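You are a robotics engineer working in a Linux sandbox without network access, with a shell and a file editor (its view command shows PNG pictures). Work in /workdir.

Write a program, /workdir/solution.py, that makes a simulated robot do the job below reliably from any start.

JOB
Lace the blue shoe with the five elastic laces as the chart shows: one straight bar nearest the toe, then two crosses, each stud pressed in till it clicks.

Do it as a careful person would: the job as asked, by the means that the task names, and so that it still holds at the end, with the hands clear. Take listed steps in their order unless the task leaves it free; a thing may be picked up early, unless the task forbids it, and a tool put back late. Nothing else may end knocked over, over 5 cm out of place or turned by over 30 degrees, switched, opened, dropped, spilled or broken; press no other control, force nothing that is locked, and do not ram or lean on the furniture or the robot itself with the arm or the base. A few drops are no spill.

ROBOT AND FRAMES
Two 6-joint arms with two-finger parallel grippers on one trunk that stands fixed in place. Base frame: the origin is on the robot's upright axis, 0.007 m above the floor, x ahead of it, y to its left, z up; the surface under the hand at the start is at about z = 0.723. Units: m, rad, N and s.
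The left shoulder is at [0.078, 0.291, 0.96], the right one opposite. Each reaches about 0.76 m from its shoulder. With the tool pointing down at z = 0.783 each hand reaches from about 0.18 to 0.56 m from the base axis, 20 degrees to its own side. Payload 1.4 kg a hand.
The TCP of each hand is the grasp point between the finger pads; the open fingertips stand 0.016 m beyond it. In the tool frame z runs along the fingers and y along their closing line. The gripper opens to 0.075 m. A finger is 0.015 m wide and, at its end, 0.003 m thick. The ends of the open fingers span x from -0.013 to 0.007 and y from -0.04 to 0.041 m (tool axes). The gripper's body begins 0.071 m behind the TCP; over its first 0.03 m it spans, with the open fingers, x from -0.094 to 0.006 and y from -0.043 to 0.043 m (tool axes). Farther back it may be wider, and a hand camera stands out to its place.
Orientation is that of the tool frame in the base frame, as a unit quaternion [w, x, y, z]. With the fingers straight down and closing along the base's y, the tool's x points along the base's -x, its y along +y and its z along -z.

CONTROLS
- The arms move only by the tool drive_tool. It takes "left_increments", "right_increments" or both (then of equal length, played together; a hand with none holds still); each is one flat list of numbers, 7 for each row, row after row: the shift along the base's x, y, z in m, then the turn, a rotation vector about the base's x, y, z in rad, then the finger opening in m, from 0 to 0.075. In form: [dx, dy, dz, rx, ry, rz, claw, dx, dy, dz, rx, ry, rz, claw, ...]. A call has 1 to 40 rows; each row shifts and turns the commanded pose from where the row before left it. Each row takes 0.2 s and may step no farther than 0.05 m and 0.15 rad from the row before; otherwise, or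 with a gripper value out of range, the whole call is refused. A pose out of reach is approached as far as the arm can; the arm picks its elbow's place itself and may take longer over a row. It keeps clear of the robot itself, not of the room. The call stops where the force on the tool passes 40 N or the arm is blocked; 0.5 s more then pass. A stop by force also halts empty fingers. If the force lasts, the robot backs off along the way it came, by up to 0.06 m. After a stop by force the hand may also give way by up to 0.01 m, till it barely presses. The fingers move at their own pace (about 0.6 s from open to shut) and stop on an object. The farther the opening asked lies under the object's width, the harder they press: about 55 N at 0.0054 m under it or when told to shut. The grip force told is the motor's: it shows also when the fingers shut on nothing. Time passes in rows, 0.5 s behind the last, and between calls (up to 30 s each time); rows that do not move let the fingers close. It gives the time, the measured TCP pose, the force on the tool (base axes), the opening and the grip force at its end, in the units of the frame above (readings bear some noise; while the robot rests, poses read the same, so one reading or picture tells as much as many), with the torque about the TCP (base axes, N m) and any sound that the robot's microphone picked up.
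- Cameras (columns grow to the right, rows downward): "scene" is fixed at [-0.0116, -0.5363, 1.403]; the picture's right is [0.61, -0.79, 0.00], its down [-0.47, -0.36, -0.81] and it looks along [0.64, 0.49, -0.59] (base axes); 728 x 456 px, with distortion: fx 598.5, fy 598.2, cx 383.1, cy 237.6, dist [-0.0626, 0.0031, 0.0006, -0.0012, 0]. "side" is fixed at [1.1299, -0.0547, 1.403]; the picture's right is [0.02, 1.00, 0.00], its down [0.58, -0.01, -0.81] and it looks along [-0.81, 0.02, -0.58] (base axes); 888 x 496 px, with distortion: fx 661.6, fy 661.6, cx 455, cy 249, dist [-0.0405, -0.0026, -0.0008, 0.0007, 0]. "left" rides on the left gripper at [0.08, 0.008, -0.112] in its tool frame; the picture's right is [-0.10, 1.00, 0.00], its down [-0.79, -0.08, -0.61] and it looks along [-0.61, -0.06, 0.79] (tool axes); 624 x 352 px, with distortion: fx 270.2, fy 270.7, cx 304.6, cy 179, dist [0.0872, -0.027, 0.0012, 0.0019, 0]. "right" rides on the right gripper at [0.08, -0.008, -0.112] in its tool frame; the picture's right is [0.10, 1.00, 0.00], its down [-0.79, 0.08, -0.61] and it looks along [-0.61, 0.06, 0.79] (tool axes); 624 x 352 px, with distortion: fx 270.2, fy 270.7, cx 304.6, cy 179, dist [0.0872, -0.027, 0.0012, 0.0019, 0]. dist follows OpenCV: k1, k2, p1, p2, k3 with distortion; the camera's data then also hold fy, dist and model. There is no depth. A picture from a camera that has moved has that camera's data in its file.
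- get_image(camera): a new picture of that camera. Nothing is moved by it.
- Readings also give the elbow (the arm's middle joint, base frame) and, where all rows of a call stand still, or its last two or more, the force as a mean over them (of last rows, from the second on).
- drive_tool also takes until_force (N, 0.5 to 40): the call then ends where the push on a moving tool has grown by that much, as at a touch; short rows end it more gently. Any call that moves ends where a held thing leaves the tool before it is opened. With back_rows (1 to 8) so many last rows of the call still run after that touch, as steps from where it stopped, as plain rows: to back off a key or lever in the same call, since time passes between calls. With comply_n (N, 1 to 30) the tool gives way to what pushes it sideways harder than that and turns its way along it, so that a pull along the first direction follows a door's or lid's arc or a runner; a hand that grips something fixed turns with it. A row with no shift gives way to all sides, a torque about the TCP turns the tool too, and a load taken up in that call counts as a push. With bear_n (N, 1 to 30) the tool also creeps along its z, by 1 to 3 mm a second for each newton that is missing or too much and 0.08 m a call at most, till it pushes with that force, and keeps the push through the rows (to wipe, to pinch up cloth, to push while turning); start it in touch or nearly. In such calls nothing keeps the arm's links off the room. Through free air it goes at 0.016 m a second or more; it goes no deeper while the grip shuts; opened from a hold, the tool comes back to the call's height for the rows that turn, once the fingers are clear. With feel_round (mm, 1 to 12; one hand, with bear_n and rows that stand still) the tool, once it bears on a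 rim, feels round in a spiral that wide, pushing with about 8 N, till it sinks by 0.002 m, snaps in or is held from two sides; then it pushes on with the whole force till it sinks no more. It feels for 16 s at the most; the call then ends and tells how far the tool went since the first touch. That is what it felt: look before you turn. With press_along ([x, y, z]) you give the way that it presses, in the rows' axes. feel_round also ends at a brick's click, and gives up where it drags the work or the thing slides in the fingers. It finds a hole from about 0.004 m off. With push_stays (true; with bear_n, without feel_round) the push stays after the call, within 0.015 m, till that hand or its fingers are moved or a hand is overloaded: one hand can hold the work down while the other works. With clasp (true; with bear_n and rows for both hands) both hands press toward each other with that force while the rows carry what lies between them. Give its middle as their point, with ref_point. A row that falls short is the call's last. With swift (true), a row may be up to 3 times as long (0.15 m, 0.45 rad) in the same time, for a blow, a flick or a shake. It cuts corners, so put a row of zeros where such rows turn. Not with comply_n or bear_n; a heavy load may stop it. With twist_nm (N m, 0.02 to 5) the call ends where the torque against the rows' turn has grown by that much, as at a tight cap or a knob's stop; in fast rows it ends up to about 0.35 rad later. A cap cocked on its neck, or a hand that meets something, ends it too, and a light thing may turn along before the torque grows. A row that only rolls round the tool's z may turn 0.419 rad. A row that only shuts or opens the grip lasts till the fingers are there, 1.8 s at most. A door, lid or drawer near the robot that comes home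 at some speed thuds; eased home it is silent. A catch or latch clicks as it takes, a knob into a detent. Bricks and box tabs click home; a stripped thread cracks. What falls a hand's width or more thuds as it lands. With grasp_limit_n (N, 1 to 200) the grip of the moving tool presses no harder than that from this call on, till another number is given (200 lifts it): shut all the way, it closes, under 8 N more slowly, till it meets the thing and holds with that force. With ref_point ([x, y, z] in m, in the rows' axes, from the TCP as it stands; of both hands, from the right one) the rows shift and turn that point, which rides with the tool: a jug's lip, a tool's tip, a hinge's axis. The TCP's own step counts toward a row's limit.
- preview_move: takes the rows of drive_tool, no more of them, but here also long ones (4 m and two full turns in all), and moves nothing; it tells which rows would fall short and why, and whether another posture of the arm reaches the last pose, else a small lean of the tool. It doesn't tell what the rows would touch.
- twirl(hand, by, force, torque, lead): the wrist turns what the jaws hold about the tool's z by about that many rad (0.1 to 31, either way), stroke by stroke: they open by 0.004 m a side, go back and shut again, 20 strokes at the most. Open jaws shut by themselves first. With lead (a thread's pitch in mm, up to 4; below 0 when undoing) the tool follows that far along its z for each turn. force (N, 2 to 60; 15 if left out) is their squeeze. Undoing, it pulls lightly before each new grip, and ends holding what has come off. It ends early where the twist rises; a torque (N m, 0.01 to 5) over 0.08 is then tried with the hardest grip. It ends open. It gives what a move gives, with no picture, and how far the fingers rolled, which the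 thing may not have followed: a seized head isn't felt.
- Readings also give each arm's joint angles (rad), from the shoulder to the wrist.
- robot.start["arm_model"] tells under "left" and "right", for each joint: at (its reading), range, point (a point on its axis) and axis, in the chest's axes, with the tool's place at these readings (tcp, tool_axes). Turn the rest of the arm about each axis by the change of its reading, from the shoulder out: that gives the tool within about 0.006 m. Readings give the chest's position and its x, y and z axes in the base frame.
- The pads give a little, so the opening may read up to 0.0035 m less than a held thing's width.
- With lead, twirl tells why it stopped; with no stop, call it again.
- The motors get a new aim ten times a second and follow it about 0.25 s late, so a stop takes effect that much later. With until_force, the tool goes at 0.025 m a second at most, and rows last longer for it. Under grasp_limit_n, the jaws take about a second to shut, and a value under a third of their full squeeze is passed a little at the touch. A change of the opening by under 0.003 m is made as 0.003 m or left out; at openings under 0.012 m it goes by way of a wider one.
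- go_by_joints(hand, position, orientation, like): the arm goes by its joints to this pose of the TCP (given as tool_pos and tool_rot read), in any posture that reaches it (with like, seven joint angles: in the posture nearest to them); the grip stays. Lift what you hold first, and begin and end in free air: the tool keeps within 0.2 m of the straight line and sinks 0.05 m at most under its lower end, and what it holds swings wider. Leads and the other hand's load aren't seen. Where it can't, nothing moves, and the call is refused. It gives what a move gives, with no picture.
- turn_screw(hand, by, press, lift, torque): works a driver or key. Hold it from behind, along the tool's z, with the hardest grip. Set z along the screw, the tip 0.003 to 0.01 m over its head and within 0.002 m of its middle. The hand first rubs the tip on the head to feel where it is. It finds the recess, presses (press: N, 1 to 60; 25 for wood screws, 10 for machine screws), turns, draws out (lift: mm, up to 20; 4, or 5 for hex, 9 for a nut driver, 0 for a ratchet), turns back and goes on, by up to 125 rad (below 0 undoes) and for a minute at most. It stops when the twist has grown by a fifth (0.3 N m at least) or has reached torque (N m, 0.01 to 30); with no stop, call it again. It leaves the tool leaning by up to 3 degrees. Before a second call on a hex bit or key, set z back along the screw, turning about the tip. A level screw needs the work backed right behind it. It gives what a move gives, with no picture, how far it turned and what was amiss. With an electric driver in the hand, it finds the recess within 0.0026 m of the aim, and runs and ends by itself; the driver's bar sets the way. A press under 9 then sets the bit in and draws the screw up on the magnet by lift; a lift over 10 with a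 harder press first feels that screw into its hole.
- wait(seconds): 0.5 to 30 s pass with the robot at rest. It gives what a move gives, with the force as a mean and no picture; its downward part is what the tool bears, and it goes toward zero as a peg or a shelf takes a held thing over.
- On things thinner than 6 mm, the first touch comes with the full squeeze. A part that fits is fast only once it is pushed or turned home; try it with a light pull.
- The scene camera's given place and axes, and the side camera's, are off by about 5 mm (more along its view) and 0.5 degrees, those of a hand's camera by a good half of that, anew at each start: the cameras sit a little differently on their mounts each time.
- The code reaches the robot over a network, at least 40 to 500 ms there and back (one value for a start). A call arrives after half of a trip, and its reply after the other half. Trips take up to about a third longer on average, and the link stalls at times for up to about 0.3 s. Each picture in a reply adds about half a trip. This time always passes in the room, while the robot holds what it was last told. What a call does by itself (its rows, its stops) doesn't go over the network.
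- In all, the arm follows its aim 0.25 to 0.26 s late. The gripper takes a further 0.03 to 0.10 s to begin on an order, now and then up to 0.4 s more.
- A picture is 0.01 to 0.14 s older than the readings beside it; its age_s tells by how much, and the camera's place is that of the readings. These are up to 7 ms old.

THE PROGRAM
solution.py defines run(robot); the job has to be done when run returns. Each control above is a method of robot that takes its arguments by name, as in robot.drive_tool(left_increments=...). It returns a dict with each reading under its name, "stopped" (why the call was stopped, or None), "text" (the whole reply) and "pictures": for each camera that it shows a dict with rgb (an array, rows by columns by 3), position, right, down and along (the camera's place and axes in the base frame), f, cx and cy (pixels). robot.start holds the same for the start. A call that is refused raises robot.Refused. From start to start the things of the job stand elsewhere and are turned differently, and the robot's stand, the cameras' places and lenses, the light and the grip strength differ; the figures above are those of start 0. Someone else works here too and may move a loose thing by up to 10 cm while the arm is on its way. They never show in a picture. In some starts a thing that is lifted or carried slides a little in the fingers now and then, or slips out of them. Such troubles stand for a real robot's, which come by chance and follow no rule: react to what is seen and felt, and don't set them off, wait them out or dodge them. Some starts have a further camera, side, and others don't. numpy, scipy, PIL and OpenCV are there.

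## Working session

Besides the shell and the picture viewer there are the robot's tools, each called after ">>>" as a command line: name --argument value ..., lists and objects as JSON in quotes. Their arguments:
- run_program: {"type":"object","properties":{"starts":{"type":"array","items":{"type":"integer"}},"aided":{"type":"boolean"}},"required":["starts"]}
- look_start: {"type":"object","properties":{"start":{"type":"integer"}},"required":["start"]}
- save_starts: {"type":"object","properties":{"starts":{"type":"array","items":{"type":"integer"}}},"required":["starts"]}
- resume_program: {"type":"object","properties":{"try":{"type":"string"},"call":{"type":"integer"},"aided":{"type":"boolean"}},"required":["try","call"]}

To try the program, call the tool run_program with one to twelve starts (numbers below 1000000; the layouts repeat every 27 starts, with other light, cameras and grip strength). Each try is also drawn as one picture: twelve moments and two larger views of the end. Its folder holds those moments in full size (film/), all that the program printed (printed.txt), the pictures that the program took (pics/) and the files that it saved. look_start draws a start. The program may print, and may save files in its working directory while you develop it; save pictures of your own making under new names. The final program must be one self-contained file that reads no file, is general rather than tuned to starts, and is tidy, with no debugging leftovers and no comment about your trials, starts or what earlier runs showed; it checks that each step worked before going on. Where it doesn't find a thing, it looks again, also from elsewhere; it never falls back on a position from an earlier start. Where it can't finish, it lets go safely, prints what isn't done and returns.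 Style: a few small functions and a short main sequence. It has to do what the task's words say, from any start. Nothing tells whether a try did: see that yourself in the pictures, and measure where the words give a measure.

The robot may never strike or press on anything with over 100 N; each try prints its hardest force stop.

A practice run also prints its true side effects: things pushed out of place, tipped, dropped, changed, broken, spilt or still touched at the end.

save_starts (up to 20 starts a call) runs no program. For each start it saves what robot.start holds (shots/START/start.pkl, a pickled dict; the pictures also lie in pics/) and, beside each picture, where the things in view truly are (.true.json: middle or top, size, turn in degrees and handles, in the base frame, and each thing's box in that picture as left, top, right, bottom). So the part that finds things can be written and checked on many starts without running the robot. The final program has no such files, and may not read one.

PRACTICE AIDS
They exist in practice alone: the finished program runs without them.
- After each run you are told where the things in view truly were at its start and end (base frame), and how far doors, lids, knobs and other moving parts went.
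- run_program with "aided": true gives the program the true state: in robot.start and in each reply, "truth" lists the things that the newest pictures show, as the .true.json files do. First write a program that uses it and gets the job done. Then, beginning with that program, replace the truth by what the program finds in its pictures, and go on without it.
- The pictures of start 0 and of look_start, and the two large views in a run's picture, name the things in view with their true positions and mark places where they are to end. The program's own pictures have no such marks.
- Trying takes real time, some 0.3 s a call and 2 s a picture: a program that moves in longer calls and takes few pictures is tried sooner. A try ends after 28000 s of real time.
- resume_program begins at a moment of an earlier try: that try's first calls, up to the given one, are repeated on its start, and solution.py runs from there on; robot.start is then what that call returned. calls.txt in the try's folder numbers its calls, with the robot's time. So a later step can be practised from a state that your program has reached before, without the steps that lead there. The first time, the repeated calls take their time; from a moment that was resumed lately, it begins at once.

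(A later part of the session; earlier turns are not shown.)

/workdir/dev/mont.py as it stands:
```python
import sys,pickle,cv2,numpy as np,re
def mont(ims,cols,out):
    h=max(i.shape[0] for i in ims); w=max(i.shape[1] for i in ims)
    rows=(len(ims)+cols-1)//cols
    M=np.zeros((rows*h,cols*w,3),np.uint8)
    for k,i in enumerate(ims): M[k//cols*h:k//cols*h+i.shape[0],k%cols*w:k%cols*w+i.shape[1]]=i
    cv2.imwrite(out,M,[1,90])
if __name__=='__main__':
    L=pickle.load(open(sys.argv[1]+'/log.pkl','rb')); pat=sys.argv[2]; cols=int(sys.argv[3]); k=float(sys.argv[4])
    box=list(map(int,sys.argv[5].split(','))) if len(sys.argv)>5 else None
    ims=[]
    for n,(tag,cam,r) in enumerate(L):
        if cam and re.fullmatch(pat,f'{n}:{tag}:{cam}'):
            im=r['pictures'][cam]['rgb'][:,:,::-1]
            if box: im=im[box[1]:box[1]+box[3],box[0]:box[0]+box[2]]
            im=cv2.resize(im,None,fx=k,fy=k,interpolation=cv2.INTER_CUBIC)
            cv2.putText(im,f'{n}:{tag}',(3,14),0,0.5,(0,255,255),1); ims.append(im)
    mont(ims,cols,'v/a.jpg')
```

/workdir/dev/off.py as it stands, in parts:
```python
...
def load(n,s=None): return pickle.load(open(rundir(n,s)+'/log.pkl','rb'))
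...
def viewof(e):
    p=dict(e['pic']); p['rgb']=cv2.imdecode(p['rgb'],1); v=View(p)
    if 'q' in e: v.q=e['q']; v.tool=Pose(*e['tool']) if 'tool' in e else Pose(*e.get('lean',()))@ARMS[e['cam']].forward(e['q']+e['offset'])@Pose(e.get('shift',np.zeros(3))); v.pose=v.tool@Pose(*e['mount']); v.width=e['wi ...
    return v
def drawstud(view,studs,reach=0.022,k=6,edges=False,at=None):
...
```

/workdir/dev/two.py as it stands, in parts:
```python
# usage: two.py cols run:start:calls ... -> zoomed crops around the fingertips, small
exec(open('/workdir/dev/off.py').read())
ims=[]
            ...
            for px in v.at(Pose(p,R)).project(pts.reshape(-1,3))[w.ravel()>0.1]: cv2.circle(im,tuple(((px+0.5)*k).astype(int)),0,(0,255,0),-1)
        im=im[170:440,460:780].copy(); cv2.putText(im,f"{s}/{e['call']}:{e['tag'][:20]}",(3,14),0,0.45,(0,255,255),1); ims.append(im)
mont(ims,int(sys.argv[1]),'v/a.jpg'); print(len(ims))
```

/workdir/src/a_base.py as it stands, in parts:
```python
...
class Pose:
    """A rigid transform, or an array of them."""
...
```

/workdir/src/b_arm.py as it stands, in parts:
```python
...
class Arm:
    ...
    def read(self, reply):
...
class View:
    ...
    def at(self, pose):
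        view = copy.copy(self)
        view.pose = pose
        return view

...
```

```bash
cd /workdir && python - <<'E'
exec(open('/workdir/dev/off.py').read())
ims=[]
for s,n in ((40,(0,7,8,9)),(2,(0,1,2)),(34,(1,2,3)),(33,(1,2))):
    D=load(34,s); L=[e for e in D['log'] if e['tag'].startswith('aim')]
    for k in n:
        e=L[k]; v=viewof(e); p,R,sp,sR=e['draw'][0]; im=drawstud(v.at(Pose(p,R)),[Pose(sp,sR)],reach=0.018); im=cv2.resize(im,(210,210),interpolation=cv2.INTER_AREA); cv2.putText(im,f"{s}/{e['call']}",(3,14),0,0.45,(0,255,255),1); ims.append(im)
mont(ims,6,'v/a.jpg')
E
for s in 33 34; do grep -E "^aim|^pressed|^held|TRUE|snap" runs/034_start$s/out.txt | sed 's/lag.*F \[/[/; s/  */ /g' | awk '/^aim/{n++} n>=2&&n<=3' | cut -c1-110| head -24; echo; done
```

```text
aim 5 [] [0. 0. 0.] cost 0.635 home True turn [0. 0. 0.]
pressed [ 0. 14.] [-2.23 4.05 -0.42]
pressed [ 0. 24.] [-2.75 8.21 2.9 ]
pressed [ 0. 31.] [-3.22 11.12 5.22]
 TRUE [0.509, -0.294, 0.832] yaw -161.0 tilt 26
held [ 2.02 0. 16.48] [0.57 0. 0.82] 0.477 moved -0.2
aim 5 [2, 5] [ 0.66 -0.99 1.35] cost 0.644 home True turn [0. 0. 0.]
pressed [ 0. 14.] [-0.92 -0.05 1.31]
 [133] r t=317.3 [-3.1, 1.6, 14.6] w 0.01 52.3 ['heard: snap']
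pressed [ 0. 24.] [-0.67 2.78 5.84]
 TRUE [0.516, -0.298, 0.831] yaw -161.0 tilt 27
held [-0.11 0. 14.47] [ 0.57 -0. 0.82] 0.311 moved -1.6
held [ 1.25 0. 15.31] [ 0.57 -0. 0.82] 0.425 moved 1.6
 TRUE [0.449, 0.218, 0.965] yaw -166.0 tilt 20
 TRUE [0.454, 0.206, 0.913] yaw 1.0 tilt 95
held [ 1.61 0. 16.75] [0.08 0. 1. ] 0.394 moved 1.4
held [ 1.61 0. 16.75] [0.08 0. 1. ] 0.363 moved 0.0

aim 0 [0, 1] [ 0.04 -0.42 -0.3 ] cost 0.364 home True turn [0. 0. 0.]
pressed [ 0. 14.] [-0.78 3.43 -3.33]
pressed [ 0. 24.] [-1.07 0.48 -0.49]
pressed [ 0. 31.] [-0.96 -0.97 0.65]
pressed [ 0. 37.] [-1.13 -1.31 2.32]
pressed [ 0.15 36. ] [-0.52 -0.63 2.31]
pressed [-0.15 36. ] [2.29 6.45 2.81]
pressed [ 0.3 36. ] [0.18 2.13 2.03]
pressed [-0.3 36. ] [1.56 2.88 3.02]
 TRUE [0.42, -0.358, 0.826] yaw -11.0 tilt 27
held [-0.1 0. 14.74] [0.42 0. 0.91] 0.332 moved -1.6
aim 0 [0] [ 0.28 -1. 0.95] cost 0.423 home True turn [ 6. 0. -0.]
pressed [ 0. 14.] [-0.32 3.62 2.08]
pressed [ 0. 24.] [-0.34 1.96 4.53]
pressed [ 0. 31.] [-0.37 -1.64 7.6 ]
pressed [ 0. 37.] [-0.51 -2.29 8.05]
pressed [ 0.15 36. ] [-0.57 -3.17 8.11]
pressed [-0.15 36. ] [ 0.06 -0.5 8.87]
 TRUE [0.423, -0.36, 0.824] yaw -10.0 tilt 13
held [-0.11 0. 15.43] [-0. 0. 1.] 0.415 moved -0.4
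held [-0.11 0. 15.43] [-0. 0. 1.] 0.413 moved 0.0
```

View /workdir/v/a.jpg

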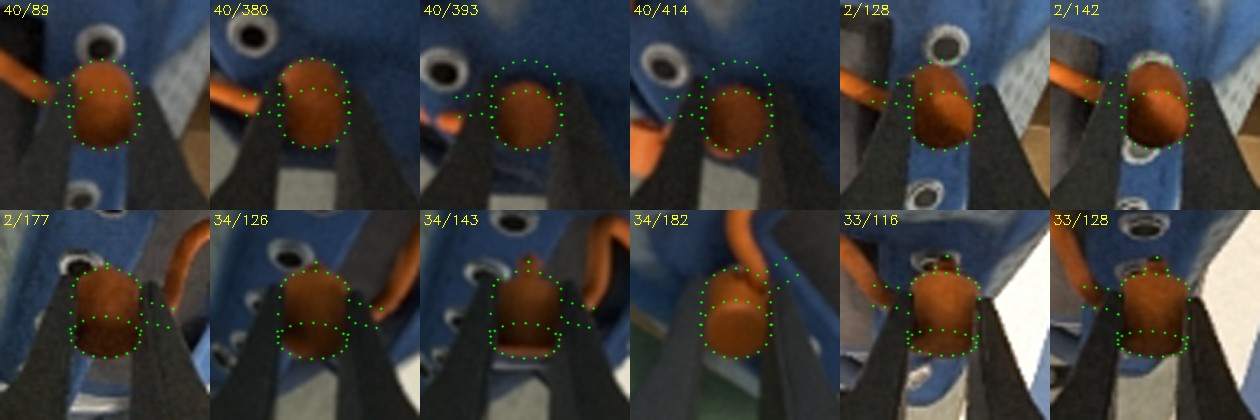

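```bash
cd /workdir && ls && wc -l src/* && cat src/a_base.py src/b_arm.py
```

```text
bak
dev
pics
runs
shots
solution.py
src
start0
v
  130 src/a_base.py
  332 src/b_arm.py
  124 src/c_shoe.py
  123 src/d_stud.py
   77 src/e_find.py
  202 src/f_plan.py
  168 src/g_survey.py
  236 src/h_skills.py
   58 src/i_main.py
 1450 total
"""Lace the blue shoe with five elastic laces: a bar at the toe, then two crosses.

One hand lifts a lace out of the holder, the right hand takes the stud that dangles
and presses it into its eyelet, then picks the other stud off the shoe and presses
that in too. Every step is aimed and checked with the hand cameras.
"""
import copy
from contextlib import suppress

import cv2
import numpy as np
from scipy.ndimage import map_coordinates
from scipy.optimize import least_squares
from scipy.spatial import cKDTree
from scipy.spatial.transform import Rotation

MM = 1e-3
DEG = np.pi / 180
AHEAD, LEFT, UP = np.eye(3)


class Trouble(Exception):
    """A step did not work out."""


# ---------------------------------------------------------------- geometry

def norm(v):
    return np.linalg.norm(v, axis=-1)


def dot(a, b):
    return (a * b).sum(-1)


def unit(v):
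    v = np.asarray(v, float)
    return v / np.maximum(norm(v), 1e-12)[..., None]


def turn(rotvec):
    rotvec = np.asarray(rotvec, float)
    return Rotation.from_rotvec(rotvec.reshape(-1, 3)).as_matrix().reshape(rotvec.shape + (3,))


def rotvec(R):
    return Rotation.from_matrix(R.reshape(-1, 3, 3)).as_rotvec().reshape(R.shape[:-1])


def axes(z, x):
    """Rotation with this z axis and its x axis as near to x as can be."""
    z, x = np.broadcast_arrays(unit(z), np.asarray(x, float))
    x = unit(x - z * dot(x, z)[..., None])
    return np.stack([x, np.cross(z, x), z], -1)


def grid(*ranges):
    return np.stack(np.meshgrid(*ranges, indexing="ij"), -1).reshape(-1, len(ranges))


def circle(radius, count):
    angle = np.arange(count) * 2 * np.pi / count
    return radius * np.stack([np.cos(angle), np.sin(angle), 0 * angle], -1)


def sphere(count):
    z, angle = np.linspace(-1, 1, count + 2)[1:-1], 2.39996 * np.arange(count)
    return np.c_[np.sqrt(1 - z * z) * np.cos(angle), np.sqrt(1 - z * z) * np.sin(angle), z]


class Pose:
    """A rigid transform, or an array of them."""

    def __init__(self, p=(0, 0, 0), R=np.eye(3)):
        p = np.asarray(p, float)
        shape = np.broadcast_shapes(p.shape[:-1], R.shape[:-2])
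        self.p = np.array(np.broadcast_to(p, shape + (3,)))
        self.R = np.array(np.broadcast_to(R, shape + (3, 3)))
        self.x, self.y, self.z = np.moveaxis(self.R, -1, 0)

    def __matmul__(self, other):
        return Pose(self.p + (self.R @ other.p[..., None])[..., 0], self.R @ other.R)

    def __call__(self, points):
        return points @ np.swapaxes(self.R, -1, -2) + (self.p[..., None, :] if np.ndim(points) > 1 else self.p)

    def __getitem__(self, index):
        return Pose(self.p[index], self.R[index])

    def __add__(self, shift):
        return Pose(self.p + shift, self.R)

    def inverse(self):
        back = np.swapaxes(self.R, -1, -2)
        return Pose(-(back @ self.p[..., None])[..., 0], back)

    def nudged(self, change):
        return Pose(self.p + change[..., :3], turn(change[..., 3:]) @ self.R)


def meeting(points, ways):
    """The place nearest to lines through these points along these unit ways."""
    across = np.eye(3) - ways[:, :, None] * ways[:, None]
    return np.linalg.solve(across.sum(0), (across @ points[..., None]).sum(0))[:, 0]


def slid(thing, change):
    """A level thing shifted and turned by (x, y, z, yaw)."""
    return Pose(thing.p + change[..., :3], turn(UP * change[..., 3:]) @ thing.R)


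def fit(residuals, spread, guess=None, rounds=25):
    """Robust least squares for parameters expected within `spread` of zero."""
    spread = np.asarray(spread, float)
    start = np.zeros(len(spread)) if guess is None else guess / spread
    found = least_squares(lambda x: np.r_[np.ravel(residuals(x * spread)), x], start,
                          loss="soft_l1", max_nfev=rounds, ftol=1e-5)
    return found.x * spread


def anneal(score, tries, spread, rounds=15, keep=60):
    """The parameters with the best score, and that score, bred from `tries` by ever smaller random steps."""
    dice = np.random.default_rng(0)
    for size in np.geomspace(1, 0.03, rounds):
        scores = np.concatenate([score(part) for part in np.array_split(tries, len(tries) // 4000 + 1)])
        best = tries[np.argsort(-scores)[:keep]]
        tries = np.vstack([best, *(best + size * dice.normal(0, spread, (12, *best.shape)))])
    return best[0], scores.max()


# ---------------------------------------------------------------- arms

SHOULDER_OUT, UPPER_ARM, FOREARM, FOREARM_BEND, WRIST = 0.02, 0.264, 0.25224, 0.2402, 0.074
TCP_FROM_WRIST = np.array([0.044, 0, 0.1663])
JOINTS = [0, 1, 3, 4, 5, 6]
STIFFNESS = np.array([80, 80, 80, 12, 12, 11])
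FRICTION_LAG = np.array([[7, 22, 14, 12, 19, 14], [-7, -29, -18, -14, -16, -14]]) * 1e-3
GEAR_PLAY = np.array([3.1, 1.5, 0.6, 1, 1.8, 1.2]) * 1e-3


def sag(q):
    """How far the arm's weight bends each joint beyond its reading."""
    _, lift, elbow, wrist, swing, _ = np.moveaxis(q, -1, 0)
    pitch = lift + elbow + wrist
    fore = 5.2 * np.sin(lift + elbow - FOREARM_BEND) + 1.7 * np.sin(pitch)
    return 1e-3 * np.stack([0 * lift, 9 * np.sin(lift) + fore, fore, 10 * np.sin(pitch),
                            -6.5 * np.cos(pitch) * np.cos(swing), 0 * lift], -1)


class Arm:
    """Kinematics and motion of one arm. Joint friction is met by commanding each joint a little ahead."""

    def __init__(self, robot, side):
        self.robot, self.side = robot, side
        self.sign = 1 if side == "right" else -1
        self.base = np.array([0.06, -0.3 * self.sign, 0.96])
        self.low, self.high = np.array(robot.start["arm_model"][side]["range"])[JOINTS].T
        self.set_errors(np.zeros(14))
        self.lag = FRICTION_LAG.copy()
        self.mount = self.held = None
        self.claw, self.clicked = 0.075, False
        self.command = np.array(robot.start[side + "_joint angles"])[JOINTS]
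        self.read(robot.start)

    def forward(self, q):
        q = np.moveaxis(q, -1, 0)[..., None]
        out = AHEAD * np.cos(q[0]) + LEFT * np.sin(self.sign * q[0])

        def link(angle):
            return out * np.sin(angle) + UP * np.cos(angle)

        pitch = q[1] + q[2] + q[3]
        wrist = (self.base + SHOULDER_OUT * out + UPPER_ARM * link(q[1])
                 + FOREARM * link(q[1] + q[2] - FOREARM_BEND) + WRIST * link(pitch))
        z = link(pitch) * np.sin(q[4]) + self.sign * np.cross(UP, out) * np.cos(q[4])
        x = link(pitch + np.pi / 2)
        R = axes(z, x * np.cos(q[5]) + self.sign * np.cross(z, x) * np.sin(q[5]))
        return Pose(wrist + R @ TCP_FROM_WRIST, R)

    def solve(self, pose):
        """Joint readings for a true pose, and the angle to spare before a limit (below 0: out of reach)."""
        pose = self.stand.inverse() @ pose @ self.hand.inverse()
        wrist = pose.p - pose.R @ TCP_FROM_WRIST - self.base
        out = unit(wrist * [1, 1, 0])
        pitch = np.arctan2(dot(pose.z, out), pose.z[..., 2]) % (2 * np.pi)
        x = out * np.cos(pitch)[..., None] - UP * np.sin(pitch)[..., None]
        roll = self.sign * np.arctan2(dot(np.cross(x, pose.x), pose.z), dot(x, pose.x))
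        swing = np.arccos(np.clip(self.sign * dot(pose.z, np.cross(UP, out)), -1, 1))
        far = dot(wrist, out) - SHOULDER_OUT - WRIST * np.sin(pitch)
        high = wrist[..., 2] - WRIST * np.cos(pitch)
        stretch = (far ** 2 + high ** 2 - UPPER_ARM ** 2 - FOREARM ** 2) / (2 * UPPER_ARM * FOREARM)
        bend = np.arccos(np.clip(stretch, -1, 0.955))
        lift = np.arctan2(far, high) - np.arctan2(FOREARM * np.sin(bend), UPPER_ARM + FOREARM * np.cos(bend))
        elbow = bend + FOREARM_BEND
        q = np.stack([self.sign * np.arctan2(out[..., 1], out[..., 0]), lift, elbow,
                      pitch - lift - elbow, swing, roll], -1)
        q -= self.offset + sag(q - self.offset)
        spare = np.minimum(q - self.low, self.high - q).min(-1)
        return q, np.minimum.reduce([spare, 3 * (0.957 - stretch), np.sin(swing) - 0.35])

    def jacobian(self, q):
        here, moved = self.forward(q), self.forward(q + 1e-5 * np.eye(6))
        return np.c_[moved.p - here.p, rotvec(moved.R @ here.R.T)].T / 1e-5

    def true_pose(self, q):
        return self.stand @ self.forward(q + self.offset + sag(q)) @ self.hand

    def set_errors(self, errors):
        """Take on the joints' offsets (6), the hand's own (6) and the lean of the arm's base (2)."""
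        self.offset = errors[:6]
        self.hand = Pose(MM * np.array([-0.8, 0, -0.7])).nudged(errors[6:12])
        self.stand = Pose(R=turn([errors[12], errors[13] - 0.017, 0]))
        middle = np.array([0, 0.5, 1.7, 1.1, np.pi / 2, 0])
        self.stand += self.forward(middle).p - self.true_pose(middle).p

    @property
    def pose(self):
        return self.true_pose(self.q)

    @property
    def holding(self):
        return self.held is not None and 7.5 * MM < self.width < 12 * MM

    def read(self, reply):
        q = np.array(reply[self.side + "_joint angles"])[JOINTS]
        J = self.jacobian(q)[:3]
        rest = reply[self.side + "_tool_pos"] - self.forward(q).p
        q += J.T @ np.linalg.solve(J @ J.T + 0.03 * np.eye(3), rest)
        self.q = q - np.clip(self.command - q, -GEAR_PLAY, GEAR_PLAY)
        self.width = reply[self.side + "_grip_width"]
        self.clicked |= "snap" in reply["text"] or "click" in reply["text"]
        self.reply = reply

    def increments(self, path):
        poses = self.forward(np.array(path))
        return np.c_[np.diff(poses.p, axis=0), rotvec(poses.R[1:] @ poses.inverse().R[:-1])]

    def drive(self, commands, **options):
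        """Send joint commands, one a row, as the tool increments that they amount to."""
        path = [self.command]
        for q in np.clip(commands, self.low + 0.02, self.high - 0.02):
            eighths = self.increments(np.linspace(path[-1], q, 9))
            parts = int(8 * (norm(eighths.reshape(8, 2, 3)) / (0.045, 0.135)).max()) + 1
            path += list(np.linspace(path[-1], q, parts + 1)[1:])
        rows = np.c_[self.increments(path), np.full(len(path) - 1, self.claw)]
        for first in range(0, len(rows), 40):
            options[self.side + "_increments"] = rows[first:first + 40].ravel().tolist()
            reply = self.robot.drive_tool(**options)
            self.command = path[min(first + 40, len(rows))]
            self.read(reply)
            note_move(self)
            if reply["stopped"] or "out of reach" in reply["text"]:
                self.command = self.q
                self.anchor()
                raise Trouble(f"the {self.side} arm was stopped")

    def anchor(self):
        """Make the commanded pose known again, as the robot may have changed it."""
        q, here = self.q, self.forward(self.q)
        with suppress(self.robot.Refused):
            reply = self.robot.go_by_joints(
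                hand=self.side, position=here.p.tolist(), like=np.insert(q, 2, 0).tolist(),
                orientation=np.roll(Rotation.from_matrix(here.R).as_quat(), 1).tolist())
            self.command = q
            self.read(reply)

    def follow(self, path, **options):
        """Move through joint readings, and learn how far each joint trails its command."""
        lead, last, commands = self.command - self.q, self.q, [self.command]
        way = np.zeros(6)
        for q in path:
            moving = abs(q - last) > 0.001
            way = np.where(moving, np.sign(q - last), way)
            lead = np.where(moving, np.where(way > 0, *self.lag), lead)
            last = np.where(moving, q, last)
            commands.append(q + lead)
        before, (*commands, end) = self.q, commands
        easing = [end + (commands[-1] - end) * left for left in (0.4, 0.18, 0.07, 0, 0)]
        self.drive(commands[1:] + easing, **options)
        trail = self.command - self.q
        for k, sense in enumerate((1, -1)):
            known = (way == sense) & ((sense * (self.q - before) > 0.002) | (sense * (trail - self.lag[k]) > 0))
            ratio = np.clip(trail / FRICTION_LAG[k], 0.4, 2.0)
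            self.lag[k] += 0.35 * known * (ratio * FRICTION_LAG[k] - self.lag[k])

    def line(self, goal, step=0.035, about=np.zeros(3)):
        """Poses on the way to the goal, with the tool's point `about` going straight and easing in."""
        here = self.pose
        shift, spin = goal(about) - here(about), rotvec(goal.R @ here.R.T)
        count = int(1.25 * max(norm(shift) / step, norm(spin) / 0.125)) + 1
        t = np.interp(np.arange(1, count + 1) / count, [0, 0.6, 0.8, 1], [0, 0.74, 0.93, 1])[:, None]
        R = turn(spin * t) @ here.R
        return Pose(here(about) + shift * t - R @ about, R)

    def move(self, goal, step=0.035, about=np.zeros(3), **options):
        path, spare = self.solve(self.line(goal, step, about))
        if spare[-1] < 0:
            raise Trouble(f"the {self.side} hand cannot reach there")
        self.follow(path, **options)

    def settle(self, goal, within=0.7 * MM, tries=4):
        """Creep to a pose till the readings agree with it; tells how far off it stays."""
        for _ in range(tries):
            self.move(goal, step=0.008)
            note("settle", (goal.inverse() @ self.pose).p / MM, (self.q - self.solve(goal)[0]) * 1e3)
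            if norm(self.pose.p - goal.p) < within:
                break
        return norm(self.pose.p - goal.p)

    def grip(self, **options):
        self.claw = 0
        self.drive([self.command], **options)

    def release(self, opening):
        """Open the fingers, which may make the robot shift the commanded pose."""
        self.claw, self.held = opening, None
        self.read(self.robot.drive_tool(**{self.side + "_increments": [0] * 6 + [opening]}))
        note_move(self)
        self.anchor()

    def look(self):
        view = View(self.robot.get_image(camera=self.side)["pictures"][self.side])
        if self.mount is None:
            self.mount = self.forward(self.q).inverse() @ view.pose
        view.pose, view.q, view.tool, view.width = self.pose @ self.mount, self.q, self.pose, self.width
        note_view(self, view)
        return view


# ---------------------------------------------------------------- pictures

class View:
    """A picture with its camera's pose and lens."""

    def __init__(self, picture):
        self.rgb = np.asarray(picture["rgb"], np.float32)
        self.pose = Pose(picture["position"], axes(picture["along"], picture["right"]))
        self.focal = np.array([picture["f"], picture.get("fy", picture["f"])])
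        self.centre = np.array([picture["cx"], picture["cy"]])
        self.dist = np.array(picture.get("dist", np.zeros(5)), float)

    def at(self, pose):
        view = copy.copy(self)
        view.pose = pose
        return view

    def project(self, points):
        local = (points - self.pose.p) @ self.pose.R
        x, y = np.moveaxis(local[..., :2] / np.maximum(local[..., 2:], 1e-3), -1, 0)
        k1, k2, p1, p2, k3 = self.dist
        r = np.minimum(x * x + y * y, 3)
        gain = 1 + r * (k1 + r * (k2 + r * k3))
        return self.centre + self.focal * np.stack([x * gain + 2 * p1 * x * y + p2 * (r + 2 * x * x),
                                                    y * gain + 2 * p2 * x * y + p1 * (r + 2 * y * y)], -1)

    def rays(self, pixels):
        flat = ((np.asarray(pixels, float) - self.centre) / self.focal).reshape(-1, 1, 2)
        flat = cv2.undistortPoints(flat, np.eye(3), self.dist)[:, 0]
        return unit(np.c_[flat, np.ones(len(flat))] @ self.pose.R.T)

    def pixel_size(self, points):
        return (points - self.pose.p) @ self.pose.z / self.focal[0]


def realign(view, thing, marks, found, spread):
    """A level thing slid so that its marks come to the pixels where they were found."""
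    pixels = np.reshape(list(found.values()), (-1, 2))
    return slid(thing, fit(lambda x: view.project(slid(thing, x)(marks[list(found)])) - pixels, spread))


def sample(image, pixels, order=1):
    return map_coordinates(image, [pixels[..., 1], pixels[..., 0]], order=order)


def blur(image, sigma):
    return cv2.GaussianBlur(np.asarray(image, np.float32), (0, 0), sigma)


def edges(image, pixels, normals, span):
    """Where the image rises most steeply along each normal, and how steeply (0 where there is no edge)."""
    steps = np.arange(-span, span + 0.01, 0.05)
    slope = np.gradient(sample(image, pixels[:, None] + steps[:, None] * normals[:, None], 3), 0.05, axis=1)
    best = slope.argmax(1)
    return pixels + steps[best, None] * normals, slope.max(1) * (abs(steps[best]) < span - 0.12)


# ---------------------------------------------------------------- the hand

# Straight edges of a finger's outline: x, distance from its pad, z (tool frame).
FINGER_EDGES = MM * np.array([[(-36, 1.24, -20), (-8.39, -0.26, 11)], [(-2.5, 0.14, 16), (6.5, 0.11, 16)],
                              [(6.5, 0.11, 16), (6.5, 2.2, 16)], [(6.89, 3.05, 14), (6.87, 6.29, -4)],
                              [(7.15, 8.4, -14), (7.1, 14.33, -28)]])
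FINGER_SAMPLES = (24, 8, 3, 16, 12)
FINGERTIP = np.array([1, 0, 15]) * MM
SIGHT = unit([-0.53, 0, 0.85])


def finger_outline(view, width, side):
    """Pixels on the outline of one finger, with their outward normals; the view is in the tool frame."""
    def pixels(slide):
        points = np.vstack([a + (b - a) * (np.arange(1, n + 1)[:, None] / (n + 1) + slide)
                            for (a, b), n in zip(FINGER_EDGES, FINGER_SAMPLES)])
        return view.project((points + LEFT * width / 2) * [1, side, 1])

    along = pixels(0.01) - pixels(0)
    return pixels(0), unit(along[:, ::-1] * [side, -side])


def calibrate_camera(arm, view):
    """Find where the hand's camera truly sits, from the outline of the open fingers."""
    image = blur(np.log(view.rgb[..., 1] + 10), 0.7)

    def outlines(change):
        return [finger_outline(view.at(arm.mount.nudged(change)), arm.width, side) for side in (-1, 1)]

    def pixels(change):
        return np.vstack([p for p, _ in outlines(change)])

    shifts, rough = grid(range(-18, 19), range(-18, 19))[:, None], []
    for p, n in outlines(np.zeros(6)):
        contrast = sample(image, p + shifts + 1.5 * n) - sample(image, p + shifts - 1.5 * n)
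        rough.append(p + shifts[np.minimum(contrast, 0.5).mean(1).argmax()])
    spread = [5 * MM] * 3 + [0.003] * 3
    change = fit(lambda c: (pixels(c) - np.vstack(rough)) / 3, spread)
    for span in (3, 1.5):
        normals = np.vstack([n for _, n in outlines(change)])
        seen, slope = edges(np.exp(image), pixels(change), normals, span)
        change = fit(lambda c: dot(pixels(c) - seen, normals)[slope > 3] / 0.3, spread, change)
    agree = np.mean((abs(dot(pixels(change) - seen, normals)) < 0.5) & (slope > 3))
    note("camera", arm.side, change * 1e3, agree)
    if agree > 0.8:
        arm.mount = arm.mount.nudged(change)
    return agree > 0.8


def finger_back(z):
    return np.interp(z, [-0.07, -0.055, -0.02, 0.016], [-0.095, -0.085, -0.036, -0.004])


def finger_thickness(z):
    return np.interp(z, [-0.07, -0.012, 0.016], [0.03, 0.0077, 0.0027])


def hand_points(opening):
    """Points on the fingers, the gripper's body, its camera and the wrist (tool frame)."""
    points = []
    for z in np.array([16, 12, 7, 1, -7, -17, -30, -45, -58]) * MM:
        for x in np.linspace(finger_back(z), 0.007, 5):
            points += [(x, side * (opening / 2 + t), z) for side in (-1, 1) for t in (0, finger_thickness(z))]
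    return np.vstack([points, grid([-0.094, -0.044, 0.006], [-0.048, 0, 0.048], [-0.071, -0.1]),
                      grid([0.07, 0.11], [-0.024, 0.024], [-0.098, -0.138]),
                      grid([-0.1, -0.005], [-0.04, 0.04], [-0.15, -0.2])])


def finger_distance(points, opening):
    """Distance of points (tool frame) from the nearer finger."""
    x, y, z = np.moveaxis(points, -1, 0)
    inward = abs(y) - opening / 2
    return np.maximum.reduce([x - 0.007, 0.75 * (finger_back(z) - x), z - 0.016,
                              -inward, inward - finger_thickness(z)])
```

```bash
cd /workdir && cat src/c_shoe.py src/d_stud.py
```

```text
# ---------------------------------------------------------------- the studs and the shoe

# Stud frame: origin in the middle of the head, z along the peg, x along the cord.
HEAD_RADIUS, HEAD_HALF, BEVEL = 6 * MM, 5.3 * MM, 0.8 * MM
PEG_RADIUS, PEG_TIP = 1.9 * MM, np.array([0, 0, 11]) * MM
CORD_RADIUS, CORD_LEVEL, LACE_LENGTH = 1.7 * MM, 2.5 * MM, 62 * MM
HEAD_POINTS = np.vstack([circle(HEAD_RADIUS, 12) + UP * z for z in (-HEAD_HALF, 0, HEAD_HALF)])
STUD_POINTS = np.r_[HEAD_POINTS, [PEG_TIP]]

# Shoe frame: origin at the root of the tongue, x toward the heel, z up. Eyelets 0 to 4 run
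# from the toe to the heel on the side of -y, and 5 to 9 face them.
EYELET_PLACES = MM * np.array([(8.77, 21.75, 12.45), (24.21, 21.60, 20.68), (39.48, 21.23, 29.20),
                               (54.80, 20.31, 37.47), (71.70, 21.65, 39.99)])
EYELET_NORMALS = np.array([(-0.43, 0.12, 0.89), (-0.48, 0.20, 0.85), (-0.48, 0.30, 0.83),
                           (-0.37, 0.50, 0.79), (-0.26, 0.70, 0.66)])
EYELET_PLACES, EYELET_NORMALS = (np.r_[half * [1, -1, 1], half] for half in (EYELET_PLACES, EYELET_NORMALS))

# The chart: a bar 0-5, a cross 2-6 and 1-7, a cross 4-8 and 3-9.
LACING = np.array([0, 5, 2, 6, 1, 7, 4, 8, 3, 9])
PARTNERS = [5, 7, 6, 9, 8, 0, 2, 1, 4, 3]
EYELETS = Pose(EYELET_PLACES, axes(-EYELET_NORMALS, EYELET_PLACES[PARTNERS] - EYELET_PLACES))
SEATED_STUDS = EYELETS @ Pose(-UP * HEAD_HALF)
RING_RADIUS = 4.4 * MM
INSTEP = np.array([42, 0, 27]) * MM
SOLE_BELOW_SHOE, TABLE_BELOW_SHOE = 58 * MM, 79 * MM

# The upper: at each x, its distance from a line 25 mm under the origin, every 10 degrees from the top down.
UPPER_X = MM * np.array([-78, -62, -40, -20, 0, 10, 25, 40, 55, 70, 85, 100, 130, 175, 200])
UPPER_RADIUS = MM * np.array([
    [1, 1, 1, 1, 2, 2, 3, 4, 5, 8],
    [20, 20, 20, 21, 22, 24, 25, 27, 29, 30],
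    [28, 29, 30, 31, 32, 35, 37, 38, 39, 40],
    [32, 33, 34, 35, 37, 40, 42, 44, 44, 44],
    [36, 36, 38, 39, 41, 44, 46, 47, 47, 46],
    [40, 41, 42, 44, 45, 46, 47, 47, 47, 46],
    [49, 49, 50, 51, 51, 50, 48, 47, 47, 46],
    [57, 58, 58, 57, 55, 51, 48, 46, 45, 44],
    [67, 67, 65, 60, 56, 51, 48, 45, 42, 41],
    [75, 74, 68, 61, 55, 51, 47, 44, 42, 40],
    [85, 85, 73, 62, 54, 49, 46, 43, 40, 39],
    [83, 85, 79, 64, 53, 47, 44, 41, 38, 37],
    [79, 81, 80, 70, 53, 47, 42, 38, 36, 34],
    [95, 95, 85, 66, 53, 47, 41, 37, 34, 32],
    [1, 1, 1, 1, 2, 2, 3, 4, 5, 8]])
UPPER_STEEPNESS = np.sqrt(1 + np.gradient(UPPER_RADIUS, UPPER_X, axis=0).clip(-1, 1) ** 2
                          + np.gradient(np.log(UPPER_RADIUS), 10 * DEG, axis=1).clip(-2, 0.5) ** 2)


def shoe_distance(points):
    """Distance of points (shoe frame) from the shoe and the board that holds it."""
    x, y, z = np.moveaxis(points, -1, 0)
    where = [np.interp(x, UPPER_X, range(len(UPPER_X))), np.arctan2(abs(y), z + 0.025) / (10 * DEG)]
    radius, steepness = (map_coordinates(table, where, order=1, mode="nearest")
                         for table in (UPPER_RADIUS, UPPER_STEEPNESS))
    beyond = x - x.clip(UPPER_X[0], UPPER_X[-1])
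    upper = (np.sqrt(y ** 2 + (z + 0.025) ** 2 + beyond ** 2) - radius) / steepness
    board = np.maximum.reduce([z + 0.038, abs(y) - 0.085, abs(x - 0.06) - 0.18])
    return np.minimum(upper, board)


def facing(view, shoe, eyelets, least):
    placed = shoe @ EYELETS
    return [e for e in eyelets if unit(placed.p[e] - view.pose.p) @ placed.z[e] > least]


def ring_candidates(view, shoe, eyelets, span):
    """Bright rings within `span` pixels of where each eyelet is expected: (number, column, row)."""
    pad = span + 40
    image = np.pad(blur(np.log(view.rgb[..., :2].min(-1) + 15), 0.5), pad, mode="edge")
    found = []
    for e in facing(view, shoe, eyelets, 0.35):
        eyelet = shoe @ EYELETS[e]
        middle = view.project(eyelet.p)
        if (middle < 0).any() or (middle > view.rgb.shape[1::-1]).any():
            continue
        ring, cloth = (np.array([image[v - span:v + span + 1, u - span:u + span + 1]
                                 for u, v in view.project(eyelet(circle(r, 12))).round().astype(int) + pad])
                       for r in (3.5 * MM, 5.8 * MM))
        score = blur(np.sort(np.minimum(ring - cloth, 0.7), axis=0)[:10].mean(0), 0.8)
        peaks = np.argwhere((score == cv2.dilate(score, np.ones((7, 7)))) & (score > 0.22))
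        found += [(e, *(middle + peak[::-1] - span)) for peak in peaks]
    return found


def ring_centre(view, eyelet, pixel):
    """The centre of a ring to a fraction of a pixel, or None where its rim is not clear."""
    rim = view.project(eyelet(circle(RING_RADIUS, 24))) - view.project(eyelet.p)
    normals = unit((np.roll(rim, -1, 0) - np.roll(rim, 1, 0))[:, ::-1] * [1, -1])
    normals *= np.sign(dot(normals, rim))[:, None]
    left, top = np.maximum(pixel.astype(int) - 20, 0)
    patch = view.rgb[top:top + 41, left:left + 41]
    if min(patch.shape[:2]) < 10:
        return None
    pixel = pixel - (left, top)
    for span in (2, 1.3):
        seen, slope = edges(-patch[..., 0], pixel + rim, normals, span)
        outside = pixel + rim + 2 * normals
        clear = (slope > 6) & (sample(patch[..., 2], outside) > 1.2 * sample(patch[..., 0], outside))
        if clear.sum() < 16:
            return None
        A, b = np.c_[normals, np.ones(24)][clear], dot(seen - pixel - rim, normals)[clear]
        change = np.linalg.lstsq(A, b, rcond=None)[0]
        pixel = pixel + change[:2]
    return pixel + (left, top) if np.std(A @ change - b) < 0.45 else None


def agreeing(marks, expected, span):
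    """Of marks (number, column, row), those that are off their expected pixels in the same way: {number: pixel}."""
    if not marks:
        return {}
    number, pixel = np.array(marks)[:, 0].astype(int), np.array(marks)[:, 1:]
    shift = pixel - expected[number]
    apart = norm(shift[:, None] - shift) / (2.5 + span / 6)
    best = (np.exp(-apart ** 2).sum(1) - 0.5 * norm(shift) / span).argmax()
    return {int(number[k]): pixel[k] for k in np.argsort(-apart[best]) if apart[best, k] < 1.3}


def find_eyelets(view, shoe, eyelets, span):
    """The eyelets that show near their expected places: {number: pixel}."""
    rough = agreeing(ring_candidates(view, shoe, eyelets, span), view.project(shoe(EYELETS.p)), span)
    found = {e: ring_centre(view, shoe @ EYELETS[e], pixel) for e, pixel in rough.items()}
    return {e: pixel for e, pixel in found.items() if pixel is not None}


# ---------------------------------------------------------------- studs in pictures

ZOOM = 3


class Patch:
    """A part of a picture as two maps: the distance to anything orange, and to an edge of it."""

    def __init__(self, view, point, reach):
        self.view, self.size = view, view.pixel_size(point)
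        half = int(reach / self.size) + 1
        self.corner = view.project(point).round() - half
        rgb = cv2.getRectSubPix(view.rgb, (2 * half + 1,) * 2, tuple(self.corner + half))
        rgb = blur(cv2.resize(rgb, None, fx=ZOOM, fy=ZOOM, interpolation=cv2.INTER_CUBIC), 1.6)
        self.to_orange = self.distances(warm(rgb))
        lines = cv2.Canny(rgb.clip(0, 255).astype(np.uint8), 10, 20, L2gradient=True) > 0
        self.to_edge = blur(self.distances(lines & (self.to_orange < self.size)), 0.7)

    def distances(self, mask):
        return cv2.distanceTransform((~mask).astype(np.uint8), cv2.DIST_L2, 5).clip(0, 999) * self.size / ZOOM

    def lookup(self, points):
        pixels = (self.view.project(points) - self.corner + 0.5) * ZOOM - 0.5
        pixels = pixels.clip(0, len(self.to_edge) - 1)
        return sample(self.to_edge, pixels), sample(self.to_orange, pixels, 0)


def stud_outline(stud, eye):
    """Points on the edges of studs as seen from `eye`, and the weight of each as evidence."""
    sight = unit(stud.p - eye)
    along = dot(sight, stud.z)[..., None]
    across, facing_eye = np.sqrt(1 - along ** 2), Pose(stud.p, axes(stud.z, -np.sign(along) * sight))
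    arc = (circle(HEAD_RADIUS - BEVEL, 18) + UP * (HEAD_HALF - BEVEL))[np.arange(-4, 5)]
    sides = grid([0], [BEVEL - HEAD_RADIUS, HEAD_RADIUS - BEVEL], [-3 * MM, 0, 3 * MM])
    head = facing_eye(np.r_[arc, -arc, sides])
    rims = np.r_[arc * [1, 1, -1], arc * [-1, 1, 1]] * 1.11

    def aside(points):
        offset = points - stud.p[..., None, :]
        return offset - sight[..., None, :] * dot(offset, sight[..., None, :])[..., None]

    peg = np.r_[grid([0], [-PEG_RADIUS, PEG_RADIUS], [7 * MM, 8.7 * MM]), [PEG_TIP] * 2]
    cord = stud(grid(MM * np.array([8, 10, 12]), [0], [CORD_LEVEL]))
    flank = CORD_RADIUS * unit(np.cross(stud.x, sight))[..., None, :]
    cord_shows = 0.7 * np.clip(norm(aside(cord)) / MM - 7, 0, 1)
    peg_shows = np.clip(((peg[:, 2] - HEAD_HALF) * across - HEAD_RADIUS * abs(along)) / MM - 0.5, 0, 1)
    apart = np.minimum(3 * across, 1)
    inner = 0.5 * apart * np.minimum(3 * abs(along), 1) * np.ones(9)
    weights = [np.ones(18) + 0 * along, apart * np.ones(6), inner * (along > 0), inner * (along < 0),
               peg_shows, cord_shows, cord_shows]
    points = [head + BEVEL * unit(aside(head)), facing_eye(np.r_[rims, peg]), cord + flank, cord - flank]
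    return np.concatenate(points, -2), np.concatenate(weights, -1)


def stud_score(stud, patches, shows=lambda points: 1, strict=1.5):
    """How well studs in these poses match the pictures; about 1 for a stud in plain view."""
    total = 0
    for patch in patches:
        points, weights = stud_outline(stud, patch.view.pose.p)
        to_edge, to_orange = patch.lookup(points)
        match = 1.2 / (1 + (to_edge / (0.6 * MM)) ** 2) - 0.2 - np.clip(to_orange / MM - 0.5, 0, strict)
        total = total + dot(match, weights * shows(points)) / 26
    return total / len(patches)


def fit_stud(views, guess, shift, spin, **options):
    """The stud's pose within about `shift` and `spin` (along its own axes) of the guess, and its score."""
    patches = [Patch(view, guess.p, 0.02 + 2 * np.max(shift)) for view in views]
    spread = np.r_[shift * np.ones(3), spin * np.ones(3)]

    def placed(x):
        return guess @ Pose().nudged(x * spread)

    def score(x):
        return stud_score(placed(x), patches, **options) - 0.01 * dot(x, x)

    x, _ = anneal(score, np.random.default_rng(0).normal(size=(4000, 6)), 0.4)
    return placed(x), stud_score(placed(x), patches, **options)


def refind(view, stud, least=0.2):
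    """The stud shifted across the line of sight to where the picture shows it."""
    steps = np.arange(-5, 5.1, 0.25) * MM
    tries = stud + grid(steps, steps, [0]) @ axes(stud.p - view.pose.p, view.pose.x).T
    scores = stud_score(tries, [Patch(view, stud.p, 0.025)], strict=0.3)
    best = np.argmax(scores - (norm(tries.p - stud.p) / 0.012) ** 2)
    note_draw(view, tries[best])
    note("refind", (tries.p[best] - stud.p) @ view.pose.R * 1e3, scores[best])
    if scores[best] < least:
        raise Trouble("the stud is not where it was")
    return tries[best]


def spot(views, places, known=()):
    """The place where the pictures most agree on a stud's head other than the known ones, and how clear it is."""
    total = 0
    for view in views:
        r, g, b = np.moveaxis(blur(view.rgb, 1), -1, 0)
        image = np.clip(np.minimum(r - g, 2 * (g - b)) / (r + 30), 0, 1)
        for head in known:
            cv2.fillConvexPoly(image, cv2.convexHull(view.project(head).round().astype(np.int32)), 0)
        pixels, size = view.project(places)[:, None], view.pixel_size(places)[:, None, None]
        inner, outer = (np.sort(sample(image, pixels + circle(radius, 10)[:, :2] / size, 0), 1)
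                        for radius in (4.5 * MM, 8.5 * MM))
        total = total + np.sqrt(np.maximum(inner[:, :6].mean(1) - outer[:, 3:8].mean(1), 0))
    note("spot", places[total.argmax()] * 1e3, total.max() / len(views))
    return places[total.argmax()], total.max() / len(views)


def find_stud(views, near):
    """The pose of a stud that lies any way round near a place, and its score."""
    patches = [Patch(view, near, 0.025) for view in views]
    tips = np.repeat(sphere(300), 8, 0)
    tries = Pose(near, axes(tips, np.random.default_rng(0).normal(size=tips.shape)))
    scores, found = stud_score(tries, patches), []
    for _ in range(8):
        guess = tries[scores.argmax()]
        scores[tips @ guess.z > 0.75] = -np.inf
        found.append(fit_stud(views, guess, 1.5 * MM, [0.35, 0.35, 1.5]))
    note("find_stud", [(s.z.round(1).tolist(), round(float(c), 2)) for s, c in sorted(found, key=lambda f: -f[1])[:5]])
    return max(found, key=lambda pair: pair[1] - 0.04 * pair[0].z @ UP)
```

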